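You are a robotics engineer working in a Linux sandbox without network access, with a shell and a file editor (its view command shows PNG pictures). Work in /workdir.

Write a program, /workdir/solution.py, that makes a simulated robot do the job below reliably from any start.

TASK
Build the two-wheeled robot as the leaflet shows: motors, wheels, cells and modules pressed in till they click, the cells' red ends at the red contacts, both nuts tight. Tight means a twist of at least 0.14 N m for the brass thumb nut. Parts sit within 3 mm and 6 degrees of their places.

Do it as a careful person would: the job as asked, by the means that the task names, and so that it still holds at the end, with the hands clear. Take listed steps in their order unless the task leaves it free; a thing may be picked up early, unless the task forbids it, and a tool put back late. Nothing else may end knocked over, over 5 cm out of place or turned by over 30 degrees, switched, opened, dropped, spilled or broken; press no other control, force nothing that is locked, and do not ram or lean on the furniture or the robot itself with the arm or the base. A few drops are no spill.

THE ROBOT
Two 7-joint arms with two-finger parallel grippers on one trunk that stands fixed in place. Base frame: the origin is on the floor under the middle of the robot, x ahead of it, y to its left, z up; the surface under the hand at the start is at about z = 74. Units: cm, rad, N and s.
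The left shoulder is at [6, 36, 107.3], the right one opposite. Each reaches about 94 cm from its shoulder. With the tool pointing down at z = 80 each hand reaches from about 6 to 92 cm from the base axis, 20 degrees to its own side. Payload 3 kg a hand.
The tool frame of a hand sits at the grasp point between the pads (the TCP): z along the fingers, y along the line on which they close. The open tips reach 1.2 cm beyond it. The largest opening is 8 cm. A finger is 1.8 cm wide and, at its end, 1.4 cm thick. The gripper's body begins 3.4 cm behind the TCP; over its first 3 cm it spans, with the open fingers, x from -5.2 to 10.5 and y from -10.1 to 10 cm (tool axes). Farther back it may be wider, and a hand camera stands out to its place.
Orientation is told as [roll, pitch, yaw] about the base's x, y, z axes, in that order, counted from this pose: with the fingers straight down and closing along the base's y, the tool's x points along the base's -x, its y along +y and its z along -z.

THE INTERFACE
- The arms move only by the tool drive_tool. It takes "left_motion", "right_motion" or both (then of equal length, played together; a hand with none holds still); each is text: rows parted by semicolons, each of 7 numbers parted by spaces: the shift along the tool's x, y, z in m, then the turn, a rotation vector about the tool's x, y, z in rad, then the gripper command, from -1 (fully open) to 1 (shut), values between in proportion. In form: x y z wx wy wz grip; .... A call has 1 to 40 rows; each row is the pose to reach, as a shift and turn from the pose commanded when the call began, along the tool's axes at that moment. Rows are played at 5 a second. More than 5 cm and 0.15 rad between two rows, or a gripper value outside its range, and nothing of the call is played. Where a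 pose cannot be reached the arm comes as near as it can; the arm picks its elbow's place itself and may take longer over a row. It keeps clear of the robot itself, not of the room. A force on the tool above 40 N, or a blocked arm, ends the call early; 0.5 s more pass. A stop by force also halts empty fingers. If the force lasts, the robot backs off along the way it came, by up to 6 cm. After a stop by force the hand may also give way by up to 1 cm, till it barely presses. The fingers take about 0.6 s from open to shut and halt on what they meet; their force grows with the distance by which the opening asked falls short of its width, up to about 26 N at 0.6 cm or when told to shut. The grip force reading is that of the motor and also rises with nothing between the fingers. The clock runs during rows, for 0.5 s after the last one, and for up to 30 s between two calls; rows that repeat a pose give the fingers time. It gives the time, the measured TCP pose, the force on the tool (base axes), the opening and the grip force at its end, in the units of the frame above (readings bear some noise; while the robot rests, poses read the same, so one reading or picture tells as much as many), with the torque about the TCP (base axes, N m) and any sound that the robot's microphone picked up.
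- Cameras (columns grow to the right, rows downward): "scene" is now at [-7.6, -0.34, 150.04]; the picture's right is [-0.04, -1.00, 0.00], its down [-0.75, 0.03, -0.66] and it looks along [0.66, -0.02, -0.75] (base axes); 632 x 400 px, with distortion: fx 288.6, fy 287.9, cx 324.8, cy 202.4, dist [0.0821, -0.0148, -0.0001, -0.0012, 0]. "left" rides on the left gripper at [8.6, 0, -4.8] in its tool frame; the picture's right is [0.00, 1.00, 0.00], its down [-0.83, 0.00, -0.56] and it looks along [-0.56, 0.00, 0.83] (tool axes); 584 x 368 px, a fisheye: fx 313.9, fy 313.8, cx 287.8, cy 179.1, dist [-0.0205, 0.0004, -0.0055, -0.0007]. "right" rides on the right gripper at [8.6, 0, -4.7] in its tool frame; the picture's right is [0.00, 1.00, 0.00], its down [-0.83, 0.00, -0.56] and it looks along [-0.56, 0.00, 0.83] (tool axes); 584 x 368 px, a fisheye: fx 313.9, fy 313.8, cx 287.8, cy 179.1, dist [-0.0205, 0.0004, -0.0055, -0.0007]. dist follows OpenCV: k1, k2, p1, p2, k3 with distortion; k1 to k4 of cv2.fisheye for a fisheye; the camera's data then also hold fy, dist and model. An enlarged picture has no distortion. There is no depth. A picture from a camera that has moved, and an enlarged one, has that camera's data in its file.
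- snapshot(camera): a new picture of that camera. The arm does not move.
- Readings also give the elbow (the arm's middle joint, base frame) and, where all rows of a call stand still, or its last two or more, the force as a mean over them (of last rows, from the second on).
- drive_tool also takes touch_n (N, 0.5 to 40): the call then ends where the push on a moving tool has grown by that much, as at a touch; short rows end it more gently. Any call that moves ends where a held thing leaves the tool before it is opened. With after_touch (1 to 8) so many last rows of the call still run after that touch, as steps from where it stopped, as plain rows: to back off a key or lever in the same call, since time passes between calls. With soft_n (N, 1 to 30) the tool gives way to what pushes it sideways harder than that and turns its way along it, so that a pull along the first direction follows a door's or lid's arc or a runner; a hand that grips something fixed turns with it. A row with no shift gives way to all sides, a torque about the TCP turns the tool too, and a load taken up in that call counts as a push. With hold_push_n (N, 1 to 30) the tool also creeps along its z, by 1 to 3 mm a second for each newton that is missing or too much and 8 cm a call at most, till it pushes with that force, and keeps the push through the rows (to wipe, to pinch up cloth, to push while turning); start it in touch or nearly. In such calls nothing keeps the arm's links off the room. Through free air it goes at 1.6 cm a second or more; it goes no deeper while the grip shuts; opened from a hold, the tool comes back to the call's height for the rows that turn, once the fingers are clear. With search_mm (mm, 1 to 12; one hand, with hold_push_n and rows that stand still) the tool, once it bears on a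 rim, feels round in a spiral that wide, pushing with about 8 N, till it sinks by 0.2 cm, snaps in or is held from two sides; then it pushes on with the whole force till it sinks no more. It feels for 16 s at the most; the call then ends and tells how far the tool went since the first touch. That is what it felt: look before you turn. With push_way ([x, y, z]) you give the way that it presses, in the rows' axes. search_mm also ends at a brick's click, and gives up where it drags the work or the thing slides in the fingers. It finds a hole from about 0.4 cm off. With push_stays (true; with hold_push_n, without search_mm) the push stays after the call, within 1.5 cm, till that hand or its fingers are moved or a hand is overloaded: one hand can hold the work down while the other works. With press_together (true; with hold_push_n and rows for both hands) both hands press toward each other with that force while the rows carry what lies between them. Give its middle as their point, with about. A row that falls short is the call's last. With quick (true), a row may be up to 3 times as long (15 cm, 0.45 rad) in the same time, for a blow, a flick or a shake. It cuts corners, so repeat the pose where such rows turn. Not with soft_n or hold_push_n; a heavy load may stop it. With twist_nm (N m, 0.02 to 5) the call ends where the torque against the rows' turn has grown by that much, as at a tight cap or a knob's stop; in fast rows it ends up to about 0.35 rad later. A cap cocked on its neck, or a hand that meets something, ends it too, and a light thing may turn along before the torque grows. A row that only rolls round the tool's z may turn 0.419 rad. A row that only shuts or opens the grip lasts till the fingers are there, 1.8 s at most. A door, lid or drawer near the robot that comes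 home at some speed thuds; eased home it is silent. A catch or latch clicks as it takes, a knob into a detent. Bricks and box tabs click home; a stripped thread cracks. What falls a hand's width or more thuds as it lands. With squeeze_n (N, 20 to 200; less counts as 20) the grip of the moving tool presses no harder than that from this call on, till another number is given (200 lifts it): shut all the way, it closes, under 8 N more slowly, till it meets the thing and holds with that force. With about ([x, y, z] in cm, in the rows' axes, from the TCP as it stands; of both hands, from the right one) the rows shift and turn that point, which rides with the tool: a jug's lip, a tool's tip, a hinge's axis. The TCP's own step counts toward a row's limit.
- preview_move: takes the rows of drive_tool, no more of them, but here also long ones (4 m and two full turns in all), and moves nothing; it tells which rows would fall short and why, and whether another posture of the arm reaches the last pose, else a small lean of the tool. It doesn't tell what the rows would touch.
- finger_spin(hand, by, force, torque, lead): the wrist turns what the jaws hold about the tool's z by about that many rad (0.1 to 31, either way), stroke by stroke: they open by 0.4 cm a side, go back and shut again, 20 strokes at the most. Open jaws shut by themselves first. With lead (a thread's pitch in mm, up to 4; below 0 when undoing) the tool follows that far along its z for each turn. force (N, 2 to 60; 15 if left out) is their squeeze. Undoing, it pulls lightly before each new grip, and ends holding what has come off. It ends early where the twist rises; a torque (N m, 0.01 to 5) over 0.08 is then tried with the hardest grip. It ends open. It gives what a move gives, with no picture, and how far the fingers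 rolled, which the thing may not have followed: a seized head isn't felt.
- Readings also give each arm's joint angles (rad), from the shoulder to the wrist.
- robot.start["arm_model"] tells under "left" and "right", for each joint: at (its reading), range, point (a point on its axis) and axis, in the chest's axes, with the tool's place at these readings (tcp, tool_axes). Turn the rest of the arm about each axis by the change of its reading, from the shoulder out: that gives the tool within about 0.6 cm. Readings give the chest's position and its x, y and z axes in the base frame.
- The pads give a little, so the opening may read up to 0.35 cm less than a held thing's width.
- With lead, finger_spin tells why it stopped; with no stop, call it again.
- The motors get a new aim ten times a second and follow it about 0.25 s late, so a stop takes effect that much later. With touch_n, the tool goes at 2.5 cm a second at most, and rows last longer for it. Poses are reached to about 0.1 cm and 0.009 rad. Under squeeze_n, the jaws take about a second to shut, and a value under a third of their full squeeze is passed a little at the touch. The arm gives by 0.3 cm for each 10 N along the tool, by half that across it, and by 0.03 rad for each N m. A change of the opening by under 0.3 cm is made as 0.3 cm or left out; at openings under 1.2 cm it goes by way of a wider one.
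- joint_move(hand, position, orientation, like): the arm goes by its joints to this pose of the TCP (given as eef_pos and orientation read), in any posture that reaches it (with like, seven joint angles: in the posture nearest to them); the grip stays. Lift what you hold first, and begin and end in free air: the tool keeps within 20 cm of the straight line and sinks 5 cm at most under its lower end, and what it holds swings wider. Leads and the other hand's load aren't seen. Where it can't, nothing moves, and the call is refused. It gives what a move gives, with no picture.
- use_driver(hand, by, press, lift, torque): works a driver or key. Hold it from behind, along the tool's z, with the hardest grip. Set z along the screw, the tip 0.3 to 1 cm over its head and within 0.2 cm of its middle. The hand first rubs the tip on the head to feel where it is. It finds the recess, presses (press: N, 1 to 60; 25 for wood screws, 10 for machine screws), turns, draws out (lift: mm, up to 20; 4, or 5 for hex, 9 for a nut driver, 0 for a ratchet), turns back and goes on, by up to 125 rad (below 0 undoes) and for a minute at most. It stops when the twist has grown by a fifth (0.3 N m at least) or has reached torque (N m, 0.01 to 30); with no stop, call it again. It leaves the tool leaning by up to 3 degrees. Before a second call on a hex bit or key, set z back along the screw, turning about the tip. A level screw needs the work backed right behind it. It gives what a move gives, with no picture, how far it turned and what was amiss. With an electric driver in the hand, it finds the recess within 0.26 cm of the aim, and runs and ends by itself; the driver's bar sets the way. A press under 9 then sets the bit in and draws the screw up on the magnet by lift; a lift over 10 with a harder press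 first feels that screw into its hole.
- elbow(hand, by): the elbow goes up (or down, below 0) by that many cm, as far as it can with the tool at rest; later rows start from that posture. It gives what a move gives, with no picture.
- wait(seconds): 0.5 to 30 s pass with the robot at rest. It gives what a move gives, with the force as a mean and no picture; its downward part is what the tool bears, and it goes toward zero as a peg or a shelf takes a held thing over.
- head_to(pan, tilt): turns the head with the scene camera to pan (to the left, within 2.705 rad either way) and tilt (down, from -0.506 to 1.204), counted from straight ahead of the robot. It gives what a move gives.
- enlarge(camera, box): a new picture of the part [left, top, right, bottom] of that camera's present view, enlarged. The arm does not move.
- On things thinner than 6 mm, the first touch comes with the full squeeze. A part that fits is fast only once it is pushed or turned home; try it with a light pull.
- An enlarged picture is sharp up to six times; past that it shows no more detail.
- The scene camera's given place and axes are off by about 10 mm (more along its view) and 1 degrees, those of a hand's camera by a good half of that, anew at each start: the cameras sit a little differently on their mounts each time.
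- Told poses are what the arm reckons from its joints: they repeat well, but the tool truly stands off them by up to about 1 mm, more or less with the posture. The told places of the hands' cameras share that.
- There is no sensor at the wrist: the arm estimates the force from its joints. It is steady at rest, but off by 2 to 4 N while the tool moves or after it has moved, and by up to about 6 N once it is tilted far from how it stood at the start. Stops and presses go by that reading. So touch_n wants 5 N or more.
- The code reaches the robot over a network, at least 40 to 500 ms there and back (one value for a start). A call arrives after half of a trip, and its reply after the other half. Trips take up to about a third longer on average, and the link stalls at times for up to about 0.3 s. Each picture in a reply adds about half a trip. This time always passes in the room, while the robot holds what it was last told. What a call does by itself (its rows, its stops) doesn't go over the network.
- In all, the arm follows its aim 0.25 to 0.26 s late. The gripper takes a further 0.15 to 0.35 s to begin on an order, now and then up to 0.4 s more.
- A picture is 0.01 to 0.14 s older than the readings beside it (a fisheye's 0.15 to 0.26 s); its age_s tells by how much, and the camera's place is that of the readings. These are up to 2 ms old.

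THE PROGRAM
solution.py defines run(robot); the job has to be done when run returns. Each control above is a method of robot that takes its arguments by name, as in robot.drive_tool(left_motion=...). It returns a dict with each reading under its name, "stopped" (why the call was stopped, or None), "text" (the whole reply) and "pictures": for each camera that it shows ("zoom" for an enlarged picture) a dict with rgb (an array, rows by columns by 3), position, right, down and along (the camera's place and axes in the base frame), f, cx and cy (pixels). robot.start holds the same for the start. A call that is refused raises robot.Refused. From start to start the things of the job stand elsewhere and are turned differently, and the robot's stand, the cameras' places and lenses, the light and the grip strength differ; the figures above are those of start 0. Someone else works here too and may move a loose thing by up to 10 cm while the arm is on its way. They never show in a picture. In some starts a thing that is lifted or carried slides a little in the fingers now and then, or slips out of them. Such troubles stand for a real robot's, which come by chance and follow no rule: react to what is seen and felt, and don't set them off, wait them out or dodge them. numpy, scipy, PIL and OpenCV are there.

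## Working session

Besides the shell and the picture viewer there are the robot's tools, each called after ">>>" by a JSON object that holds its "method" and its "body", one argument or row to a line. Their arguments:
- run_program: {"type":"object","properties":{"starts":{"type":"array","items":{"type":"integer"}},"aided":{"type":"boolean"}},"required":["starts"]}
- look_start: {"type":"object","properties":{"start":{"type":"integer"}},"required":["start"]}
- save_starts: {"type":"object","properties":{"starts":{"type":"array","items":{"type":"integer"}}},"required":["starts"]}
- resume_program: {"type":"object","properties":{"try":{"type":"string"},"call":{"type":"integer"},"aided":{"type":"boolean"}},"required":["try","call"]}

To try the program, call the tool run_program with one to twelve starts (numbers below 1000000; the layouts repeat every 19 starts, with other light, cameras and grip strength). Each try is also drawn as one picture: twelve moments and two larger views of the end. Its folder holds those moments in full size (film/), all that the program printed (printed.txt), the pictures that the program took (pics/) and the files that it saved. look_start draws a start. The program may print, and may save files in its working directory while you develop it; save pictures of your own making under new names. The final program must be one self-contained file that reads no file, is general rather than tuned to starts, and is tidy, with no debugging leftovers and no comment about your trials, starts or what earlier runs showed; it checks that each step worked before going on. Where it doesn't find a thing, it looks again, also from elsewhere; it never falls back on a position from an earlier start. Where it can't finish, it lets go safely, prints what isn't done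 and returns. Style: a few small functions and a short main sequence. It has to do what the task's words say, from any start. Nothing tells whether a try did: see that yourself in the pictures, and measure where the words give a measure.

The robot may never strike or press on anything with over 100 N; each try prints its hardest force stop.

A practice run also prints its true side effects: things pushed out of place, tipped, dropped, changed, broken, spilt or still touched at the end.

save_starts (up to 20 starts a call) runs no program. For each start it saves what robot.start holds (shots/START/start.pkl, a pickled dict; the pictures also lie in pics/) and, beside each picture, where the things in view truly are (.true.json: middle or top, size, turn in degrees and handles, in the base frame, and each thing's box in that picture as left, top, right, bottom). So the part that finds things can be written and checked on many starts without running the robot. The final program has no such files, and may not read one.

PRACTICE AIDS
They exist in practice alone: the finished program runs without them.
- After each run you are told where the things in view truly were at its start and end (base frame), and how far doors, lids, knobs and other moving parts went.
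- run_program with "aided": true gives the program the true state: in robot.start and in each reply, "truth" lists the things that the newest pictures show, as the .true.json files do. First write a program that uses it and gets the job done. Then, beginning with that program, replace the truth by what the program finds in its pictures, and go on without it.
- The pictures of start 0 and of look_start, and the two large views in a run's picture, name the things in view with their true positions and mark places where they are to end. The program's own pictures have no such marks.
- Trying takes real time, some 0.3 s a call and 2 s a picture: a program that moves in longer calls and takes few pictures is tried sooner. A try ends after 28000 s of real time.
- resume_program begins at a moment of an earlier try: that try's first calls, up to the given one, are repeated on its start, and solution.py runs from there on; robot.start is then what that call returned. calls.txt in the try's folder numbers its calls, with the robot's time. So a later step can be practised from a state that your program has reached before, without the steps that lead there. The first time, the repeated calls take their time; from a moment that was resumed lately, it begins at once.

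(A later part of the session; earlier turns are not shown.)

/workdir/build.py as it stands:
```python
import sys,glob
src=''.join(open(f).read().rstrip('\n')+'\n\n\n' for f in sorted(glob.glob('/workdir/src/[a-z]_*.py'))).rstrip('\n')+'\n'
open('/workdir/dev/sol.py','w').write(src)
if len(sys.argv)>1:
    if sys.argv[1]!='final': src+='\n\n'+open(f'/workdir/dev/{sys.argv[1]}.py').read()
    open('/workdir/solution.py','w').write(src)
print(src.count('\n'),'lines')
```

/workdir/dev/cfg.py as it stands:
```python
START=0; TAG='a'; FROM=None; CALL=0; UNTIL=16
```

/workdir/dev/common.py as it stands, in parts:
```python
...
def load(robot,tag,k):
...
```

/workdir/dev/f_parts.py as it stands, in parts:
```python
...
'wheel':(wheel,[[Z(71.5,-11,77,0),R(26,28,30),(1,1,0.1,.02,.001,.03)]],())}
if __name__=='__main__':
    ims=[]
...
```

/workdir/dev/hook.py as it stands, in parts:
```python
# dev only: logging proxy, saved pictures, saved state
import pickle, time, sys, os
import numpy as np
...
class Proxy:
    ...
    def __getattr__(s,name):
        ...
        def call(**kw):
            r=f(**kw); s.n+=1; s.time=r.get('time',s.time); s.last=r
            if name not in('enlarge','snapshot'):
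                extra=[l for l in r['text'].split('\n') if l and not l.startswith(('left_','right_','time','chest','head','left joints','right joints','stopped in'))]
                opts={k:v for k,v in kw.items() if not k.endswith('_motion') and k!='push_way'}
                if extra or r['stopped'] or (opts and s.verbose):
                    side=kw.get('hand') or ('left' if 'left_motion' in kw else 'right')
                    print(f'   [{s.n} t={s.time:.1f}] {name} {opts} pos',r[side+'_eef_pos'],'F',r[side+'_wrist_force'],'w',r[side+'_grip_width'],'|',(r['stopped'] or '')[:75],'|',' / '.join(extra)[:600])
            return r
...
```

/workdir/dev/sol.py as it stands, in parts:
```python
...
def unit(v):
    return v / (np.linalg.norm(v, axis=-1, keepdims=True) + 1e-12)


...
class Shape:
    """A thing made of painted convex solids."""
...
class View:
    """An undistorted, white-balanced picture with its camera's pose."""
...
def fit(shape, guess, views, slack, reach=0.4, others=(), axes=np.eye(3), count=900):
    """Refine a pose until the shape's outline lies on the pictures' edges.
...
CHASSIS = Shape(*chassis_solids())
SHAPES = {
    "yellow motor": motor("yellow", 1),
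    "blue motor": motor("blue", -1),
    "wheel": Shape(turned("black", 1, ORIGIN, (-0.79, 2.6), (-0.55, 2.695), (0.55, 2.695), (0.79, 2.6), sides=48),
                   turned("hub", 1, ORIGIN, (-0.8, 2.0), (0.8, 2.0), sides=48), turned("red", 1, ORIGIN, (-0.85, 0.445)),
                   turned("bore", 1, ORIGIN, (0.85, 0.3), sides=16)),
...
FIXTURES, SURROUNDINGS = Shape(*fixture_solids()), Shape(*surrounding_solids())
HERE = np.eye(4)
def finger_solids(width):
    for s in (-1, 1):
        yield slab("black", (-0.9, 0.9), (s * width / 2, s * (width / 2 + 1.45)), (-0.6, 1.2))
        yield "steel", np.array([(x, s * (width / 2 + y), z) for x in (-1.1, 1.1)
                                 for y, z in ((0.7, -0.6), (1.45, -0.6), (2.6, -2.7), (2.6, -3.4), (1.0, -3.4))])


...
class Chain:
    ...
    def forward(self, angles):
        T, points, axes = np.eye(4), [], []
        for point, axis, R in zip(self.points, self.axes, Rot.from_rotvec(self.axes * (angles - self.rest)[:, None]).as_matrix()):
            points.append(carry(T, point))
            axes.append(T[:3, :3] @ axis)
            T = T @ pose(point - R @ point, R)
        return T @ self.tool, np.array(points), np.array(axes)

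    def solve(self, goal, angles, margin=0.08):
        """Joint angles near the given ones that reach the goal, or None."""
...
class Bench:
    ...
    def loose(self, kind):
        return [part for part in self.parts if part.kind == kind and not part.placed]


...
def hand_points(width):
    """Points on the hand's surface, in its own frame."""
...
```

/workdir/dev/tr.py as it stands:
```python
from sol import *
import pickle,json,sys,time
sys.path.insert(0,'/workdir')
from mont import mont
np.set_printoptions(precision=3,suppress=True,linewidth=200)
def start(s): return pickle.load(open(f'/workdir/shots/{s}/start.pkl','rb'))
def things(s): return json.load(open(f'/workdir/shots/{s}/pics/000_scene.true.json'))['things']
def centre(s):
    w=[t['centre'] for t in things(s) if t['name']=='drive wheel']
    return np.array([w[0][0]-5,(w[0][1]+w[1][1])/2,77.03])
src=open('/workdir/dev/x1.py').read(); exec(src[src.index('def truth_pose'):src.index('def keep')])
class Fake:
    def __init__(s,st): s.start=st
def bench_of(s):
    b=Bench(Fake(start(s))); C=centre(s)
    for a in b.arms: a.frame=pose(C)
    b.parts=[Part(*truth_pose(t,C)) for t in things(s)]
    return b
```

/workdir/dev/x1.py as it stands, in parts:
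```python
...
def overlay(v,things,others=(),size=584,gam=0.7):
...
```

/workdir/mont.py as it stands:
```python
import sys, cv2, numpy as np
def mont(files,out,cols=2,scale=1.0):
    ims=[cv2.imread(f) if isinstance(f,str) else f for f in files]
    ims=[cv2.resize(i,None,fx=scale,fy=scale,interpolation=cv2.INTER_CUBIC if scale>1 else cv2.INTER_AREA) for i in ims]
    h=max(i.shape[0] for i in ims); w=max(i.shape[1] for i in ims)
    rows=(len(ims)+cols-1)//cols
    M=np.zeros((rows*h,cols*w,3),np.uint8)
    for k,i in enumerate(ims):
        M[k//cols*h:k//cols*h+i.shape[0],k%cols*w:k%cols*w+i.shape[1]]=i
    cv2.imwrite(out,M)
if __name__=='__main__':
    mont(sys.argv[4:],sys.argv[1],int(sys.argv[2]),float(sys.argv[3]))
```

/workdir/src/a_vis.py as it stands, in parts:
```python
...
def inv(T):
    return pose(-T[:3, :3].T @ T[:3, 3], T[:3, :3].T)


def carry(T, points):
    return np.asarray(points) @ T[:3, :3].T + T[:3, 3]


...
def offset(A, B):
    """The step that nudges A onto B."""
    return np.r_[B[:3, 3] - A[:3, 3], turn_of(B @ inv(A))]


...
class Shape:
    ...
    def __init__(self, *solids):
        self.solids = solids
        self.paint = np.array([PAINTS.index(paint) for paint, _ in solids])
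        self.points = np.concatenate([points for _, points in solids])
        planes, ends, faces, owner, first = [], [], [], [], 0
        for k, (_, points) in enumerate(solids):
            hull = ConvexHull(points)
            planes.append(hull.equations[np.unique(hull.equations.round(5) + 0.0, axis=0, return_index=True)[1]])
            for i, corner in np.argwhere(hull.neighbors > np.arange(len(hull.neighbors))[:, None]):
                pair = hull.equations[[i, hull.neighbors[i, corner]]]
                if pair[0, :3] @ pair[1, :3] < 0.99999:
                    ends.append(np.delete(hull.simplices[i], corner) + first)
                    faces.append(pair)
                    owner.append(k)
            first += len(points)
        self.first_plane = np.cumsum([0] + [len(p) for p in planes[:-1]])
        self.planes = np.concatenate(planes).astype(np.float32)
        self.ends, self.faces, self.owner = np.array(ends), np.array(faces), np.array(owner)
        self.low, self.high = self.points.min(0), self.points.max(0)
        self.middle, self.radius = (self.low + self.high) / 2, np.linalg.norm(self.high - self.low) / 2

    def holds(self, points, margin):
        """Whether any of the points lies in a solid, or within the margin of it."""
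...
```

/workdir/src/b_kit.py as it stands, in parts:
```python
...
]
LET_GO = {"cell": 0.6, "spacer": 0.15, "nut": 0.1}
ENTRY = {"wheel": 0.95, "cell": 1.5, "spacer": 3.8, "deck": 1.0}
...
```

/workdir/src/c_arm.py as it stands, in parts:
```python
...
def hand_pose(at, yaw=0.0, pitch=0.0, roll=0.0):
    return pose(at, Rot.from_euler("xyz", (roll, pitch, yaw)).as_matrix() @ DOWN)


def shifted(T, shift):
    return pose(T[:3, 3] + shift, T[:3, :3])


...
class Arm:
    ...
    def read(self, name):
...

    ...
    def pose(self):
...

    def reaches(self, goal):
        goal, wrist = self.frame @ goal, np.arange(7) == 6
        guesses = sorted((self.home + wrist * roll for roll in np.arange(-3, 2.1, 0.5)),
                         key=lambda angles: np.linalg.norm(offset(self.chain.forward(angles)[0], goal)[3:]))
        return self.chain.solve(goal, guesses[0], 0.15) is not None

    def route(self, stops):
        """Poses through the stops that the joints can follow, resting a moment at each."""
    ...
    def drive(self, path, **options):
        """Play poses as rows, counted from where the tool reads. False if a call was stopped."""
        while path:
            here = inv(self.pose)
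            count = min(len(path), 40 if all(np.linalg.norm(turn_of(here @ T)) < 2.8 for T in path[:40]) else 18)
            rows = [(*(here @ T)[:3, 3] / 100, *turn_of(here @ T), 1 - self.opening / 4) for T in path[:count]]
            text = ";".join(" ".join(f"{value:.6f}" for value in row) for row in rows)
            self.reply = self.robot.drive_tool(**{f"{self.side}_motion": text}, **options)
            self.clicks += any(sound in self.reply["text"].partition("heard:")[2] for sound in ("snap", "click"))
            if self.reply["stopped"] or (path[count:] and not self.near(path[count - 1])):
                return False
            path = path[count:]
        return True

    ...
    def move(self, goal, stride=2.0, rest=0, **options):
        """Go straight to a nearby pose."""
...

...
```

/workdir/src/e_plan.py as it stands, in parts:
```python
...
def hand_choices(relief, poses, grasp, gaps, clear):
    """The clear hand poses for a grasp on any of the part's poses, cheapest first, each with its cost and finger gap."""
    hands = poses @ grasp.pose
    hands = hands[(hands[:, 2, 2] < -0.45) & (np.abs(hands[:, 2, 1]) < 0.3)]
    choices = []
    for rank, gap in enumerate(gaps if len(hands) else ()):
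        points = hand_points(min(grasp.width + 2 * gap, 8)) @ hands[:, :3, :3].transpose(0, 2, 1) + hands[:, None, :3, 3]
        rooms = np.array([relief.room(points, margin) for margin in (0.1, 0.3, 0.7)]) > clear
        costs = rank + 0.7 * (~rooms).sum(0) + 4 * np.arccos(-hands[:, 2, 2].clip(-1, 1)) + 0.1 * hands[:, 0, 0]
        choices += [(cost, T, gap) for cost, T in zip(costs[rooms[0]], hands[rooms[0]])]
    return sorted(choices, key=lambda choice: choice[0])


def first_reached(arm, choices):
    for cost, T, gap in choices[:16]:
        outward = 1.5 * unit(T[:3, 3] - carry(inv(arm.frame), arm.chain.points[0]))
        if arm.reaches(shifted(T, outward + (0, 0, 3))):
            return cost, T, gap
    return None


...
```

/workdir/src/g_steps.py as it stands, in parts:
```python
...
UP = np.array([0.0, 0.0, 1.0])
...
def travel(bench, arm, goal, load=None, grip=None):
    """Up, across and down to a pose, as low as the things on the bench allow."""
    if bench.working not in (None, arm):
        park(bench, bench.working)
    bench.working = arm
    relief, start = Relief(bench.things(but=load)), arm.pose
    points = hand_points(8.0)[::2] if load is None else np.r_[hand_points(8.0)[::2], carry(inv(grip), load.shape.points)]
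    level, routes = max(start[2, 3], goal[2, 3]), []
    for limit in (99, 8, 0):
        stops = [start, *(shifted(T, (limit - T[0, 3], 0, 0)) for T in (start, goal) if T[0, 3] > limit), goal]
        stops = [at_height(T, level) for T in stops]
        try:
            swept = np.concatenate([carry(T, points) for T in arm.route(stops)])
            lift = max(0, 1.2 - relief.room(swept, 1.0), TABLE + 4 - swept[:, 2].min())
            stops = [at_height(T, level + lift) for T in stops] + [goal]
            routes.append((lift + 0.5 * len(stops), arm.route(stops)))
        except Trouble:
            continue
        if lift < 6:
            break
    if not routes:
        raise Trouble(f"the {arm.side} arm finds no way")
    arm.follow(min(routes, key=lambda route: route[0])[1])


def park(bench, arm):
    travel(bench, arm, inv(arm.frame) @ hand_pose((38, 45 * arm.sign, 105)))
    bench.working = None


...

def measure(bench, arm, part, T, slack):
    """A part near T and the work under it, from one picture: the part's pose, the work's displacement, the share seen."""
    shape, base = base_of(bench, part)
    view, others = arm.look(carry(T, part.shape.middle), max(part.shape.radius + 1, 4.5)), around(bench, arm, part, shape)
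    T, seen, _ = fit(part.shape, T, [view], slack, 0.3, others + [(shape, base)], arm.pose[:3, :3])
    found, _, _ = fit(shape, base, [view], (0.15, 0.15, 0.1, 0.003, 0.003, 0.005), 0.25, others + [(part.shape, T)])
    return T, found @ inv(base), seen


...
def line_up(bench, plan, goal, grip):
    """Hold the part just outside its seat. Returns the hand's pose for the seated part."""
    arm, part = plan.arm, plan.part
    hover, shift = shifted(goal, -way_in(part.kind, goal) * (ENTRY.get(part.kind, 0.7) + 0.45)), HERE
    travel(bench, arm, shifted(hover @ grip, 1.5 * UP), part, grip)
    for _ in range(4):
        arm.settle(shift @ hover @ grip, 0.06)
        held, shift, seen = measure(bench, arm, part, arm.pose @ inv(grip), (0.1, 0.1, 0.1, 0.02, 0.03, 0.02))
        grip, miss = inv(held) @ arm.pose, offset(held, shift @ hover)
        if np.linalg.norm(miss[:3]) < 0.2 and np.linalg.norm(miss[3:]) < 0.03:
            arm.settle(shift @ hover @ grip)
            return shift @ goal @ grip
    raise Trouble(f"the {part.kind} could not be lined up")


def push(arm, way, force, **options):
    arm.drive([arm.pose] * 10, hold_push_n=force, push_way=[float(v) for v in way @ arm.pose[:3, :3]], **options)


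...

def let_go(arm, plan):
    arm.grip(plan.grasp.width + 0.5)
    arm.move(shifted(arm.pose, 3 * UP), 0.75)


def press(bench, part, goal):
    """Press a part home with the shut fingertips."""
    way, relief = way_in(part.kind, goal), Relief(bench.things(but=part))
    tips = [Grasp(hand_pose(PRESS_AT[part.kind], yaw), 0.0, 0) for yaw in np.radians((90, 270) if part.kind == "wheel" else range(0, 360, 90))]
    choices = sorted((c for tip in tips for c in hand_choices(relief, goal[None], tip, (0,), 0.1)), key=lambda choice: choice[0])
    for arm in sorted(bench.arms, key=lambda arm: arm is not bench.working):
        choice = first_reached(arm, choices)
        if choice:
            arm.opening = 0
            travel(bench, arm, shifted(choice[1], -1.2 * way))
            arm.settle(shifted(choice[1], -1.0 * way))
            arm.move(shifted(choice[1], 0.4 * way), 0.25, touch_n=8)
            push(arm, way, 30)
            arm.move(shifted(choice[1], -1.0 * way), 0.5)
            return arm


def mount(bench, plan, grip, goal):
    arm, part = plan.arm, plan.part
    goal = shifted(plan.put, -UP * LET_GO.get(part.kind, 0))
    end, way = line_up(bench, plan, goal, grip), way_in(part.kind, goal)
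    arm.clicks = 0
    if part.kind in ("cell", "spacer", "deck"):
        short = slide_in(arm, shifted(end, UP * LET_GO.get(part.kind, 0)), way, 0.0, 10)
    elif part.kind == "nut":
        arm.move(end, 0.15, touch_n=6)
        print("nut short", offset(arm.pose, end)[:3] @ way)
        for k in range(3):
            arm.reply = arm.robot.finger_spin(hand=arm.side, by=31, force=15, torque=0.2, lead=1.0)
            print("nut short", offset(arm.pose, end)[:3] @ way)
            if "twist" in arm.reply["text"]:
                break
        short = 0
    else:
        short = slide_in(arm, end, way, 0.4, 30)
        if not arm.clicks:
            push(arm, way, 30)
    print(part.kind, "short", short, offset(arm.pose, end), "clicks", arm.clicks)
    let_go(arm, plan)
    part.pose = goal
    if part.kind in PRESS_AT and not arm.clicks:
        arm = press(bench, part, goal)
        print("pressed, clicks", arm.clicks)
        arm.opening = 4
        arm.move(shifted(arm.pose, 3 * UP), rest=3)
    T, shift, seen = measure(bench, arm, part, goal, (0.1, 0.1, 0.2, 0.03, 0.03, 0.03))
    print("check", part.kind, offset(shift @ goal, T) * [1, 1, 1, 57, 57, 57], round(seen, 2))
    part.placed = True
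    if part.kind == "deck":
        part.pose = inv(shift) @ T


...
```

>>> {"method": "resume_program", "body": {
  "try": "009_start0",
  "call": 40,
  "aided": true
}}

```text
start 0: the program ran to its end; ended at 87 s after 15 calls; force stops 0; side effects: none; picture: runs/010_start0/film.png
truly, at the start (base frame, cm): tall spacer middle [81.4, 1.0, 75.4], turned 143.0 degrees; tall spacer middle [52.0, 11.6, 75.4], turned -16.0 degrees; carrier deck middle [77.7, -19.6, 75.5], turned -90.0 degrees; yellow drive motor middle [56.1, 17.9, 75.1], turned -102.0 degrees; drive wheel middle [71.5, 19.0, 77.0], turned 90.0 degrees; blue drive motor middle [47.5, -0.9, 75.1], turned -11.0 degrees; drive wheel middle [71.5, -11.0, 77.0], turned 90.0 degrees; long battery cell middle [46.4, 24.1, 74.9], turned -146.0 degrees; long battery cell middle [78.1, 35.3, 74.9], turned 161.0 degrees; brass thumb nut middle [75.6, 25.7, 74.8], turned -127.0 degrees; brass thumb nut middle [84.7, 35.8, 74.8], turned 134.0 degrees; buzzer module middle [64.5, -10.5, 74.9], turned -103.0 degrees; main controller module middle [50.8, -21.5, 74.6], turned 14.0 degrees; motor driver module middle [58.3, -24.6, 75.0], turned -61.0 degrees; screen module middle [63.9, -21.7, 74.6], turned -90.0 degrees; distance sensor middle [79.7, -10.7, 74.8], turned -103.0 degrees
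truly, at the end (base frame, cm): tall spacer middle [81.4, 1.0, 75.4], turned 143.0 degrees; tall spacer middle [52.0, 11.6, 75.4], turned -16.0 degrees; carrier deck middle [77.7, -19.6, 75.5], turned -90.0 degrees; yellow drive motor middle [64.6, 7.4, 78.2], turned -90.0 degrees; drive wheel middle [71.5, 19.0, 77.0], turned 90.0 degrees; blue drive motor middle [47.5, -0.9, 75.1], turned -11.0 degrees; drive wheel middle [71.5, -11.0, 77.0], turned 90.0 degrees; long battery cell middle [46.4, 24.1, 74.9], turned -146.0 degrees; long battery cell middle [78.1, 35.3, 74.9], turned 161.0 degrees; brass thumb nut middle [75.6, 25.7, 74.8], turned -127.0 degrees; brass thumb nut middle [84.7, 35.8, 74.8], turned 134.0 degrees; buzzer module middle [64.5, -10.5, 74.9], turned -103.0 degrees; main controller module middle [50.8, -21.5, 74.6], turned 14.0 degrees; motor driver module middle [58.3, -24.6, 75.0], turned -61.0 degrees; screen module middle [63.9, -21.7, 74.6], turned -90.0 degrees; distance sensor middle [79.7, -10.7, 74.8], turned -103.0 degrees
start [64.17  7.53 79.45] [-0.3 -1.9  1.8] 1.82 67.3
   [1 t=69.9] drive_tool {'hold_push_n': 30} pos [64.15, 7.5, 79.34] F [-10.9, 5.7, 29.4] w 1.82 |  | heard: snap
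push [64.15  7.5  79.34] [-10.9   5.7  29.4] 1.82 69.9
dict_keys(['stopped', 'text', 'time', 'left_eef_pos', 'left_orientation', 'left_wrist_force', 'left_mean force', 'left_ft_torque', 'left_grip_width', 'left_gripper_force', 'left_joint angles', 'left_elbow', 'right_eef_pos', 'right_orientation', 'right_wrist_force', 'right_mean force', 'right_ft_torque', 'right_grip_width', 'right_gripper_force', 'right_joint angles', 'right_elbow', "left joints allow a turn about the tool's z of", 'chest position', 'chest axes', 'head pan, tilt', 'heard', 'truth', 'pictures'])
que: [-0.35, -0.08, 0.03]
right_grip_width: 8.01
right_gripper_force: 0.2
right_joint angles: [-2.498, 0.976, 2.318, 2.697, -0.682, 1.3, 0.305]
right_elbow: [-8.8, -54.7, 129.7]
left joints allow a turn about the tool's z of: [4.712, -2.094]
chest position: [-0.08, 0.01, 107.3]
chest axes: [[1.0, 0.0, 0.0008], [0.0, 1.0, -0.0001], [-0.0008, 0.0001, 1.0]]
head pan, tilt: [-0.038, 0.852]
heard: snap
wait [64.15  7.5  79.34] [-11.    5.8  29.4] 1.82 71.5
still [64.15  7.5  79.34] [-11.1   5.8  29.5] 1.82 72.5
up .1 [64.15  7.5  79.34] [-11.1   5.7  29.3] 1.82 73.3
up .1 [64.15  7.49 79.34] [-10.4   5.3  27.2] 1.82 74.1
up .1 [64.15  7.49 79.34] [-9.4  4.8 25.1] 1.82 74.9
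up .1 [64.15  7.49 79.34] [-8.8  4.3 23. ] 1.82 75.7
up .1 [64.15  7.49 79.34] [-7.9  3.8 21. ] 1.82 76.5
   [9 t=78.1] drive_tool {'touch_n': 8} pos [64.15, 7.49, 79.34] F [-1.7, -1.0, 2.4] w 1.82 | stopped in row 5 (left hand): the force on the tool changed by as much as w | 
touch [64.15  7.49 79.34] [-1.7 -1.   2.4] 1.82 78.1
   [10 t=81.3] drive_tool {'touch_n': 28} pos [64.15, 7.49, 79.34] F [-0.1, -1.5, 1.9] w 1.82 | stopped in row 13 (left hand): the force on the tool changed by as much as  | 
touch 28 [64.15  7.49 79.34] [-0.1 -1.5  1.9] 1.82 81.3
wait [64.15  7.49 79.34] [ 0.1 -1.6  1.1] 1.82 82.9
open [64.13  7.49 79.26] [ 0.7 -2.4  0.7] 2.42 84.3
up .5 [64.14  7.51 79.8 ] [-1.2 -1.5 -0.8] 2.42 85.1
up .5 [64.11  7.53 80.31] [ 0.2 -2.   0.8] 2.42 85.9
up .5 [64.14  7.52 80.83] [ 0.1 -2.9  0. ] 2.42 86.7
```

```bash
cd /workdir && python - <<'E'
s=open('src/g_steps.py').read()
s=s.replace('''    points = hand_points(8.0)[::2] if load is None else np.r_[hand_points(8.0)[::2], carry(inv(grip), load.shape.points)]
''','''    points = np.concatenate([hand_points(width)[::5] for width in (0, 2.7, 5.4, 8)])
    if load is not None:
        points = np.r_[points, carry(inv(grip), load.shape.wires)]
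''').replace('''            swept = np.concatenate([carry(T, points) for T in arm.route(stops)])
''','''            swept = np.array([carry(T, points) for T in [stops[0], *arm.route(stops)]])
            swept = np.concatenate([swept[:-1] + share * np.diff(swept, axis=0) for share in (0, 0.33, 0.67, 1)]).reshape(-1, 3)
''').replace("hand_pose((38, 45 * arm.sign, 105))","hand_pose((56, 50 * arm.sign, 100))")
a=s.index("def push("); b=s.index("def let_go(")
s=s[:a]+'''def push(arm, way):
    """Press along the way, harder each time, until a click is heard."""
    for force in (22, 32):
        if not arm.clicks:
            arm.move(shifted(arm.pose, 2.4 * way), 0.15, touch_n=force)


def slide_in(arm, end, way, beyond):
    """Go along the way until the part bears; where it meets a rim early, feel for the hole. Returns how short it is."""
    arm.move(shifted(end, beyond * way), 0.2, touch_n=8)
    if offset(arm.pose, end)[:3] @ way > 0.4:
        arm.drive([arm.pose] * 10, hold_push_n=10, search_mm=3, push_way=[float(v) for v in way @ arm.pose[:3, :3]])
        arm.move(shifted(arm.pose, 0.6 * way), 0.2, touch_n=5)
    return offset(arm.pose, end)[:3] @ way


'''+s[b:]
s=s.replace("            push(arm, way, 30)\n            arm.move(shifted(choice","            push(arm, way)\n            arm.move(shifted(choice").replace("way, 0.0, 10)","way, 0.0)").replace('''way, 0.4, 30)
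        if not arm.clicks:
            push(arm, way, 30)''','''way, 0.4)
        push(arm, way)''')
open('src/g_steps.py','w').write(s)
s=open('src/c_arm.py').read()
s=s.replace('''self.reply["text"].partition("heard:")[2]''','''str(self.reply.get("heard"))''')
open('src/c_arm.py','w').write(s)
s=open('src/a_vis.py').read()
s=s.replace('''        self.low, self.high = self.points.min(0), self.points.max(0)
''','''        self.low, self.high = self.points.min(0), self.points.max(0)
        a, b = self.points[self.ends.T]
        self.wires = np.unique(np.round(np.concatenate([a + share * (b - a) for share in np.linspace(0, 1, 9)]) * 2), axis=0) / 2
''')
open('src/a_vis.py','w').write(s)
E
python build.py x3
```

```text
1016 lines
```

>>> {"method": "run_program", "body": {
  "starts": [0],
  "aided": true
}}

```text
start 0: the program crashed; ended at 409 s after 272 calls; force stops 0; side effects: rv deck is still touched; picture: runs/011_start0/film.png
truly, at the start (base frame, cm): tall spacer middle [81.4, 1.0, 75.4], turned 143.0 degrees; tall spacer middle [52.0, 11.6, 75.4], turned -16.0 degrees; carrier deck middle [77.7, -19.6, 75.5], turned -90.0 degrees; yellow drive motor middle [56.1, 17.9, 75.1], turned -102.0 degrees; drive wheel middle [71.5, 19.0, 77.0], turned 90.0 degrees; blue drive motor middle [47.5, -0.9, 75.1], turned -11.0 degrees; drive wheel middle [71.5, -11.0, 77.0], turned 90.0 degrees; long battery cell middle [46.4, 24.1, 74.9], turned -146.0 degrees; long battery cell middle [78.1, 35.3, 74.9], turned 161.0 degrees; brass thumb nut middle [75.6, 25.7, 74.8], turned -127.0 degrees; brass thumb nut middle [84.7, 35.8, 74.8], turned 134.0 degrees; buzzer module middle [64.5, -10.5, 74.9], turned -103.0 degrees; main controller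 module middle [50.8, -21.5, 74.6], turned 14.0 degrees; motor driver module middle [58.3, -24.6, 75.0], turned -61.0 degrees; screen module middle [63.9, -21.7, 74.6], turned -90.0 degrees; distance sensor middle [79.7, -10.7, 74.8], turned -103.0 degrees
truly, at the end (base frame, cm): tall spacer middle [66.8, 2.9, 78.1], turned -13.0 degrees; tall spacer middle [61.1, 3.9, 78.9], turned -68.0 degrees; carrier deck middle [64.4, 3.9, 81.7], turned -89.0 degrees; yellow drive motor middle [64.5, 6.7, 78.0], turned -98.0 degrees; drive wheel middle [61.1, -1.8, 78.9], turned 16.0 degrees; blue drive motor middle [63.5, 0.0, 78.5], turned -99.0 degrees; drive wheel middle [62.7, 9.2, 78.2], turned -162.0 degrees; long battery cell middle [68.9, 2.6, 77.3], turned -99.0 degrees; long battery cell middle [71.9, 2.1, 76.9], turned -98.0 degrees; brass thumb nut middle [75.6, 25.7, 74.8], turned -127.0 degrees; brass thumb nut middle [84.7, 35.8, 74.8], turned 134.0 degrees; buzzer module middle [64.5, -10.5, 74.9], turned -103.0 degrees; main controller module middle [50.8, -21.5, 74.6], turned 14.0 degrees; motor driver module middle [58.3, -24.6, 75.0], turned -61.0 degrees; screen module middle [63.9, -21.7, 74.6], turned -90.0 degrees; distance sensor middle [79.7, -10.7, 74.8], turned -103.0 degrees
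{'touch_n': 8} pos [67.53, 4.06, 83.78] F [0.0, -1.6, 0.1] w 1.33 | stopped in row 8 (left hand): the force on the tool changed by as much as w | 
   [236 t=367.0] drive_tool {'hold_push_n': 10, 'search_mm': 3} pos [67.66, 3.99, 82.71] F [1.2, -2.4, 1.7] w 1.33 | stopped in row 10 (left hand): it sank and bears again, or is held from two | the left tool went since the first touch: [0.1, -0.08, -1.05]
   [237 t=368.1] drive_tool {'touch_n': 5} pos [67.66, 3.99, 82.71] F [1.0, -2.3, 1.2] w 1.33 | stopped in row 3 (left hand): the force on the tool changed by as much as w | 
spacer short 2.183682840809931 [-0.154  0.063 -2.334 -0.011 -0.017  0.001] clicks 0
     fit spacer call 240 #40 [ 0.097 -0.137 -0.126  1.95   1.285  0.019] 0.11
     fit chassis call 240 #41 [-0.037 -0.076 -0.036  0.     0.034 -0.047] 0.07
check spacer [ 0.134 -0.06  -0.09   1.95   1.25   0.066] 0.11
SAVED before step 8 at call 240 t=371
plan deck right 0.8 True 4.82 0.6
     fit deck call 243 #42 [ 0.214 -0.078 -0.064 -0.086 -6.864 -0.231] 0.6
   [245 t=383.2] drive_tool {'touch_n': 10} pos [77.73, -19.72, 76.57] F [0.1, 2.2, 0.9] w 5.9 |  | 
     fit deck call 257 #43 [-0.06   0.099  0.039 -0.861  5.087  0.27 ] 0.62
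     fit chassis call 257 #44 [-0.208  0.324 -0.109  0.011 -0.044 -0.136] 0.13
     fit deck call 262 #45 [-0.12  -0.011 -0.042 -0.489  0.559 -0.102] 0.14
     fit chassis call 262 #46 [-0.12   0.292 -0.061  0.006 -0.028 -0.111] 0.17
     fit deck call 267 #47 [-0.059  0.004  0.032 -0.016  2.709  0.308] 0.15
     fit chassis call 267 #48 [-0.197 -0.127 -0.087  0.001 -0.034  0.008] 0.1
     fit deck call 272 #49 [ 0.139 -0.033 -0.089  0.794  4.96   0.613] 0.58
     fit chassis call 272 #50 [-0.244  0.101  0.287  0.026  0.092 -0.103] 0.17
Traceback (most recent call last):
  File "solution.py", line 1015, in run
    do_step(bench,kind,goal)
    ~~~~~~~^^^^^^^^^^^^^^^^^
  File "solution.py", line 981, in do_step
    return mount(bench, plan, grip, goal)
  File "solution.py", line 936, in mount
    end, way = line_up(bench, plan, goal, grip), way_in(part.kind, goal)
               ~~~~~~~^^^^^^^^^^^^^^^^^^^^^^^^^
  File "solution.py", line 892, in line_up
    raise Trouble(f"the {part.kind} could not be lined up")
<run_path>.Trouble: the deck could not be lined up
```

```bash
cd /workdir; sed -i 's/stopped in row \([0-9]*\) ([a-z]* hand): the force on the tool changed by as much as w[a-z]*/touch\1/; s/drive_tool //' runs/011_start0/printed.txt; awk '/before step 1 /,/before step 7 /' runs/011_start0/printed.txt | grep -v "touch_n': 10" | cut -c1-150
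```

```text
SAVED before step 1 at call 46 t=74
plan blue motor left 0.1 True 1.9 0.6
     fit blue motor call 48 #5 [ 0.059 -0.038 -0.079 -0.243  0.011 -0.445] 0.63
     fit blue motor call 58 #6 [-0.01   0.021  0.085  0.28   0.522 -0.106] 0.58
     fit chassis call 58 #7 [ 0.083  0.065  0.1    0.045  0.005 -0.129] 0.72
   [63 t=98.4] {'touch_n': 8} pos [64.19, 0.61, 79.42] F [-0.2, -2.7, 1.0] w 1.85 | touch9 | 
   [64 t=100.5] {'touch_n': 22} pos [64.17, 0.61, 79.3] F [-0.8, -2.0, 1.0] w 1.85 | touch7 | heard: snap
blue motor short 0.10433354336082035 [ 0.042  0.057  0.016  0.004 -0.002  0.004] clicks 1
     fit blue motor call 67 #8 [ 0.013 -0.04   0.022 -0.203  1.244 -0.269] 0.66
     fit chassis call 67 #9 [ 0.042 -0.042  0.004 -0.025  0.014 -0.006] 0.71
check blue motor [-0.028  0.002  0.016 -0.178  1.23  -0.264] 0.66
SAVED before step 2 at call 67 t=103
plan wheel left 0.4 True 5.39 0.6
     fit wheel call 69 #10 [ 0.029  0.025 -0.095  0.449  0.004  0.107] 0.68
     fit wheel call 80 #11 [-0.038 -0.143  0.047 -0.319 -0.016  0.069] 0.69
     fit chassis call 80 #12 [ 0.03  -0.053  0.03   0.029 -0.032 -0.062] 0.62
   [85 t=131.9] {'touch_n': 8} pos [62.54, -1.86, 78.98] F [0.1, -4.2, -1.2] w 5.3 | touch9 | 
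   [86 t=134.6] {'touch_n': 22} pos [62.51, -1.68, 79.29] F [-0.9, -4.0, -3.4] w 5.3 | stopped in row 10 (left hand): the force on the tool changed by
wheel short 0.04269514669590713 [ 0.045 -0.137 -0.371  0.018  0.005  0.006] clicks 1
     fit wheel call 89 #13 [ 0.04   0.102  0.002 -8.287  0.425  0.259] 0.7
     fit chassis call 89 #14 [ 0.054 -0.007  0.02   0.03  -0.006 -0.221] 0.63
check wheel [ 0.008  0.095 -0.014 -8.316  0.447  0.479] 0.7
SAVED before step 3 at call 89 t=137
plan wheel right 0.9 True 5.39 0.6
     fit wheel call 92 #15 [ 0.076  0.012 -0.133  0.378  0.003  0.134] 0.74
     fit wheel call 103 #16 [-0.014  0.041  0.011  0.076 -0.217 -0.065] 0.75
     fit chassis call 103 #17 [-0.006  0.068 -0.003  0.018  0.003 -0.072] 0.59
   [108 t=171.2] {'touch_n': 8} pos [62.47, 9.94, 78.81] F [-0.8, 5.6, 1.9] w 5.3 | stopped in row 10 (right hand): the force on the tool changed by a
   [109 t=173.7] {'touch_n': 22} pos [62.51, 9.76, 79.13] F [-0.2, 5.9, 3.4] w 5.3 | stopped in row 9 (right hand): the force on the tool changed by a
wheel short 0.00452129246438825 [ 0.044  0.175 -0.296 -0.024  0.006 -0.004] clicks 1
     fit wheel call 112 #18 [-0.051 -0.045  0.045 -0.97  -0.023  0.033] 0.68
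     fit chassis call 112 #19 [-0.046  0.029  0.09  -0.093 -0.03   0.053] 0.63
check wheel [ 0.001 -0.072 -0.034 -0.877  0.006 -0.021] 0.68
SAVED before step 4 at call 112 t=176
plan cell left -0.1 True 6.5 0.6
     fit cell call 117 #20 [ 0.095 -0.037 -0.037  0.002 -0.019 -0.39 ] 0.67
     fit cell call 128 #21 [-0.128 -0.028 -0.026  0.151  0.295  0.128] 0.5
     fit chassis call 128 #22 [-0.003  0.03  -0.016 -0.098 -0.037 -0.22 ] 0.42
   [133 t=213.0] {'touch_n': 8} pos [69.8, 4.03, 80.24] F [0.2, -1.3, 3.1] w 6.4 |  | 
cell short 0.1302970295772945 [-0.025 -0.001 -0.73   0.004 -0.002  0.002] clicks 0
   [141 t=222.6] {'touch_n': 8} pos [69.71, 4.03, 80.72] F [0.5, -1.1, -0.9] w 0.0 | touch5 | 
   [142 t=225.8] {'touch_n': 22} pos [69.82, 4.03, 80.19] F [0.1, -1.6, 0.4] w 0.0 | stopped in row 13 (left hand): the force on the tool changed by a
pressed, clicks 1
     fit cell call 145 #23 [ 0.009 -0.023  0.013  0.768 -0.213  0.062] 0.53
     fit chassis call 145 #24 [-0.023 -0.023  0.042 -0.012 -0.011 -0.076] 0.58
check cell [ 0.032  0.005 -0.029  0.78  -0.202  0.138] 0.53
SAVED before step 5 at call 145 t=229
plan cell left -0.2 True 6.5 0.6
     fit cell call 147 #25 [ 0.081 -0.002 -0.01  -0.009 -0.012  0.356] 0.69
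     fit cell call 158 #26 [-0.147 -0.089 -0.018  0.199  0.367  0.119] 0.56
     fit chassis call 158 #27 [-0.067  0.005  0.012 -0.014 -0.015 -0.014] 0.58
   [163 t=255.2] {'touch_n': 8} pos [72.87, 4.02, 80.21] F [-1.1, -1.8, 3.6] w 6.42 |  | 
cell short 0.15677946506638119 [ 0.017  0.033 -0.757 -0.004 -0.002  0.002] clicks 0
   [171 t=264.1] {'touch_n': 8} pos [72.77, 4.05, 80.75] F [0.6, -0.6, 0.6] w 0.0 | touch5 | 
   [172 t=267.5] {'touch_n': 22} pos [72.95, 4.07, 80.17] F [-0.6, -1.4, 0.4] w 0.0 | stopped in row 14 (left hand): the force on the tool changed by 
pressed, clicks 1
     fit cell call 175 #28 [-0.005 -0.012 -0.014  0.922 -0.943  0.46 ] 0.49
     fit chassis call 175 #29 [-0.051 -0.011  0.03   0.006 -0.058 -0.076] 0.66
check cell [ 0.046  0.008 -0.051  0.916 -0.886  0.536] 0.49
SAVED before step 6 at call 175 t=270
plan spacer left 0.3 True 1.4 0.6
     fit spacer call 177 #30 [ 0.096 -0.053 -0.001  0.02  -0.2   -1.08 ] 0.67
     fit spacer call 190 #31 [ 0.034 -0.047  0.077 -0.12  -1.561 -0.077] 0.47
     fit chassis call 190 #32 [-0.046  0.031  0.078 -0.03  -0.03  -0.04 ] 0.62
   [195 t=297.8] {'touch_n': 8} pos [61.61, 4.06, 80.16] F [0.4, -1.2, 1.5] w 1.3 |  | 
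spacer short 0.0016105548226819089 [ 0.007 -0.02  -0.152  0.007 -0.002 -0.005] clicks 0
     fit spacer call 198 #33 [ 0.086  0.131  0.206 -1.789  1.01  -0.064] 0.14
     fit chassis call 198 #34 [-0.057 -0.169  0.021  0.015 -0.019 -0.152] 0.08
check spacer [ 0.143  0.287  0.187 -1.802  1.031  0.088] 0.14
SAVED before step 7 at call 198 t=301
```

```bash
cd /workdir/dev; cat > show.py <<'E'
from tr import *
import glob
def loadfits(run): return pickle.load(open(glob.glob(f'/workdir/runs/{int(run):03d}_*/fits.pkl')[0],'rb'))
def shape_of(n): return CHASSIS if n=='chassis' else FIXTURES if n=='fix' else SHAPES[n] if n in SHAPES else Shape(*finger_solids(n))
def view_of(f): return View(dict(rgb=f['rgb'],f=f['f'],cx=f['c'][0],cy=f['c'][1]),f['cam'],128.)
def others_of(f): return [(shape_of(n),T) for n,T in f['others']]
def draw(f):
    img=overlay(view_of(f),[(shape_of(f['name']),f['T'])],others_of(f)); cv2.putText(img,f"{f['name']} {f['call']}",(5,20),0,0.7,(0,255,255),2); return img
if __name__=='__main__':
    F=loadfits(sys.argv[1]); k=[int(a) for a in sys.argv[2:]]
    mont([draw(F[i]) for i in k],'/workdir/v/a.png',4 if len(k)!=6 else 3,0.65 if len(k)>3 else 0.8)
E
python show.py 11 11 13 16 18 22 23 31 33
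```

```text
(no output)
```

View /workdir/v/a.png

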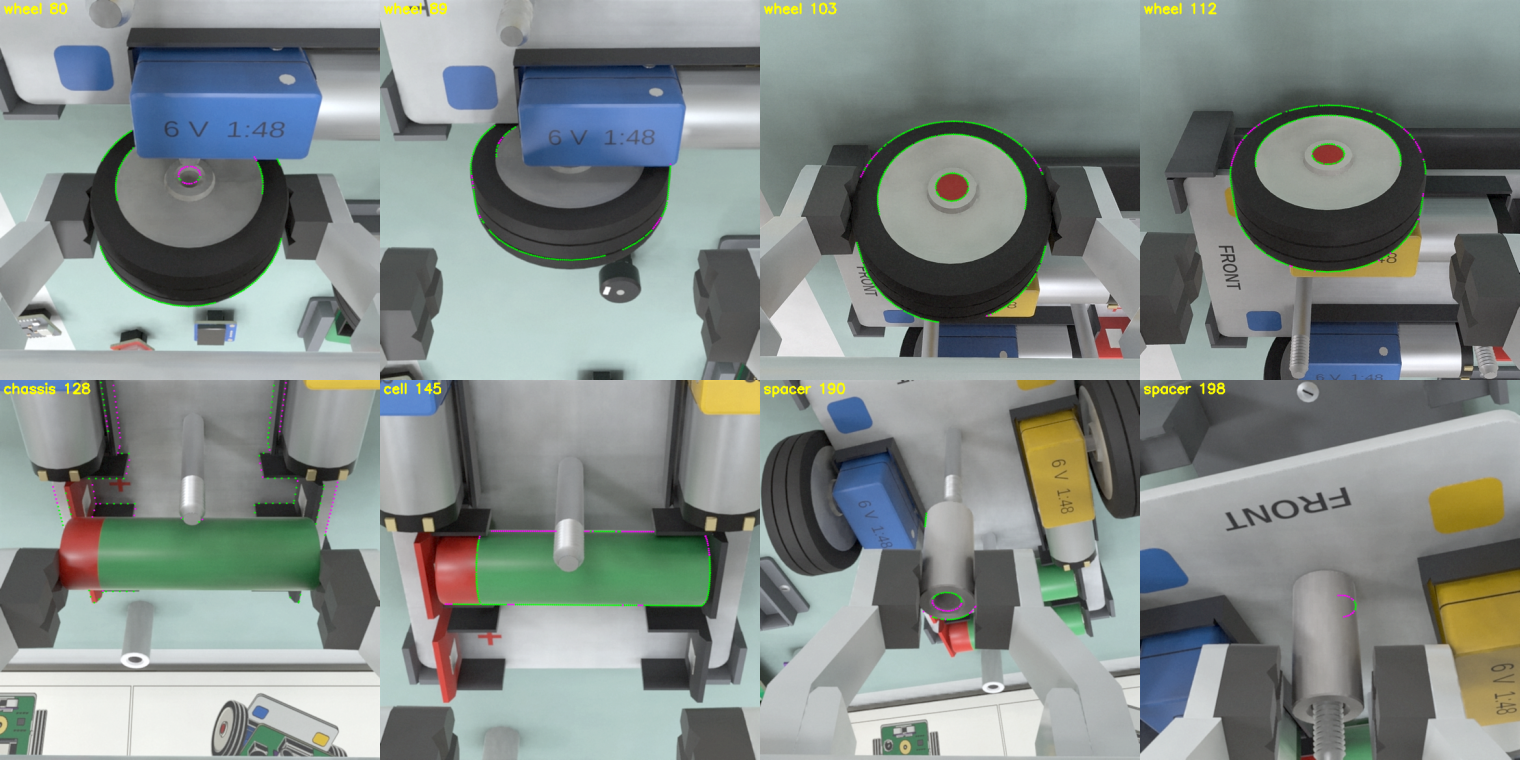

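```bash
cd /workdir/dev; python - <<'E'
from show import *
F=loadfits(11); f=F[22]; g=F[27]
mont([draw(f),draw(g)],'/workdir/v/a.png',2,1)
v=view_of(f); T,s,_=fit(CHASSIS,HERE,[v],(.5,.5,.5,.03,.03,.03),0.5,others_of(f)); print(offset(HERE,T),s)
b=bench_of(0); L=b.arms[0]
for P,d,Fm in(((64.15,7.5,79.34,0),(0,0,1.4),(-11,7.8,28)),((62.5,-1.8,79,-1.57),None,None)):
    q=L.chain.solve(hand_pose(P[:3],P[3]),L.home); T,pts,ax=L.chain.forward(q); J=np.cross(ax,T[:3,3]-pts).T/100
    for K in((1000,)*7,(1000,1000,1000,1000,400,250,100),(1200,1200,1200,1200,300,300,300)):
        C=J@np.diag(1/np.array(K))@J.T*100
        print(K,np.linalg.solve(C,d) if d else C@(0,-24,0))
E
```

```text
[-0.006  0.03  -0.013 -0.004 -0.001 -0.004] 0.4243053817435012
(1000, 1000, 1000, 1000, 1000, 1000, 1000) [-91.274  46.156  92.332]
(1000, 1000, 1000, 1000, 400, 250, 100) [-59.393  29.442  71.969]
(1200, 1200, 1200, 1200, 300, 300, 300) [-71.237  35.353  86.348]
(1000, 1000, 1000, 1000, 1000, 1000, 1000) [-0.701 -1.722  0.5  ]
(1000, 1000, 1000, 1000, 400, 250, 100) [-0.556 -1.879  0.591]
(1200, 1200, 1200, 1200, 300, 300, 300) [-0.471 -1.573  0.493]
```

View /workdir/v/a.png

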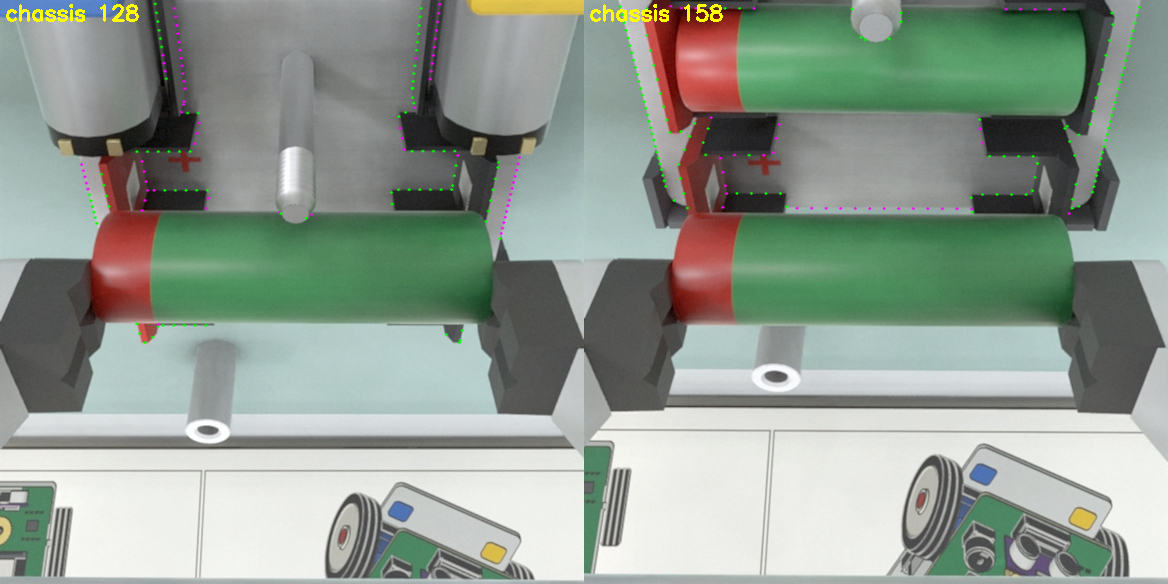

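```bash
cd /workdir && python - <<'E'
s=open('src/g_steps.py').read()
s=s.replace('''    """Press along the way, harder each time, until a click is heard."""
    for force in (22, 32):
        if not arm.clicks:
            arm.move(shifted(arm.pose, 2.4 * way), 0.15, touch_n=force)
''','''    """Press along the way, harder each time, until a click is heard. The aim is slanted to undo the arm's sideways give."""
    outward = unit(arm.outward(arm.pose) * (1, 1, 0))
    aim = way + 0.4 * (outward @ way * UP + UP @ way * outward)
    for force in (22, 32):
        if not arm.clicks:
            arm.move(shifted(arm.pose, 2.4 * aim), 0.15, touch_n=force)
''')
s=s.replace('''def measure(bench, arm, part, T, slack):''','''def measure(bench, arm, part, T):''').replace('''    T, seen, _ = fit(part.shape, T, [view], slack, 0.3, others + [(shape, base)], arm.pose[:3, :3])
''','''    firm, loose = (fit(part.shape, T, [view], slack, reach, others + [(shape, base)], arm.pose[:3, :3]) for slack, reach in (
        ((0.05, 0.05, 0.04, 0.002, 0.002, 0.003), 0.2), ((0.3, 0.1, 0.3, 0.02, 0.1, 0.02), 0.5)))
    T, seen, _ = loose if loose[1] > firm[1] + 0.08 else firm
''').replace(", arm.pose @ inv(grip), (0.1, 0.1, 0.1, 0.02, 0.03, 0.02))",", arm.pose @ inv(grip))").replace("part, goal, (0.1, 0.1, 0.2, 0.03, 0.03, 0.03))","part, goal)")
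open('src/g_steps.py','w').write(s)
s=open('src/c_arm.py').read()
s=s.replace('''    def reaches(self''','''    def outward(self, T):
        """The direction from the shoulder to a pose."""
        return unit(T[:3, 3] - carry(inv(self.frame), self.chain.points[0]))

    def reaches(self''')
open('src/c_arm.py','w').write(s)
s=open('src/e_plan.py').read()
s=s.replace('''        outward = 1.5 * unit(T[:3, 3] - carry(inv(arm.frame), arm.chain.points[0]))
        if arm.reaches(shifted(T, outward + (0, 0, 3))):''','''        if arm.reaches(shifted(T, 1.5 * arm.outward(T) + (0, 0, 3))):''').replace("for margin in (0.1, 0.3, 0.7)]","for margin in (0.2, 0.4, 0.8)]").replace("0.7 * (~rooms).sum(0)","(0, 1.5, 0.5) @ ~rooms")
open('src/e_plan.py','w').write(s)
s=open('src/b_kit.py').read()
s=s.replace('"spacer": 0.15','"spacer": 0.6')
open('src/b_kit.py','w').write(s)
s=open('dev/hook.py').read()
s=s.replace("(r['stopped'] or '')[:75]","re.sub(r'stopped in row (\\d+) .*as much as was asked.*',r'touch\\1',r['stopped'] or '')[:150]").replace("import pickle,","import re, pickle,").replace("{name} {opts}","{name.replace(\"drive_tool\",\"\")} {opts}").replace("or (opts and s.verbose)","or (opts and s.verbose and opts.get('touch_n')!=10)")
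open('dev/hook.py','w').write(s)
E
echo "START=0; TAG='a'; FROM=6; CALL=175; UNTIL=16" > dev/cfg.py; python build.py x3
```

```text
1023 lines
```

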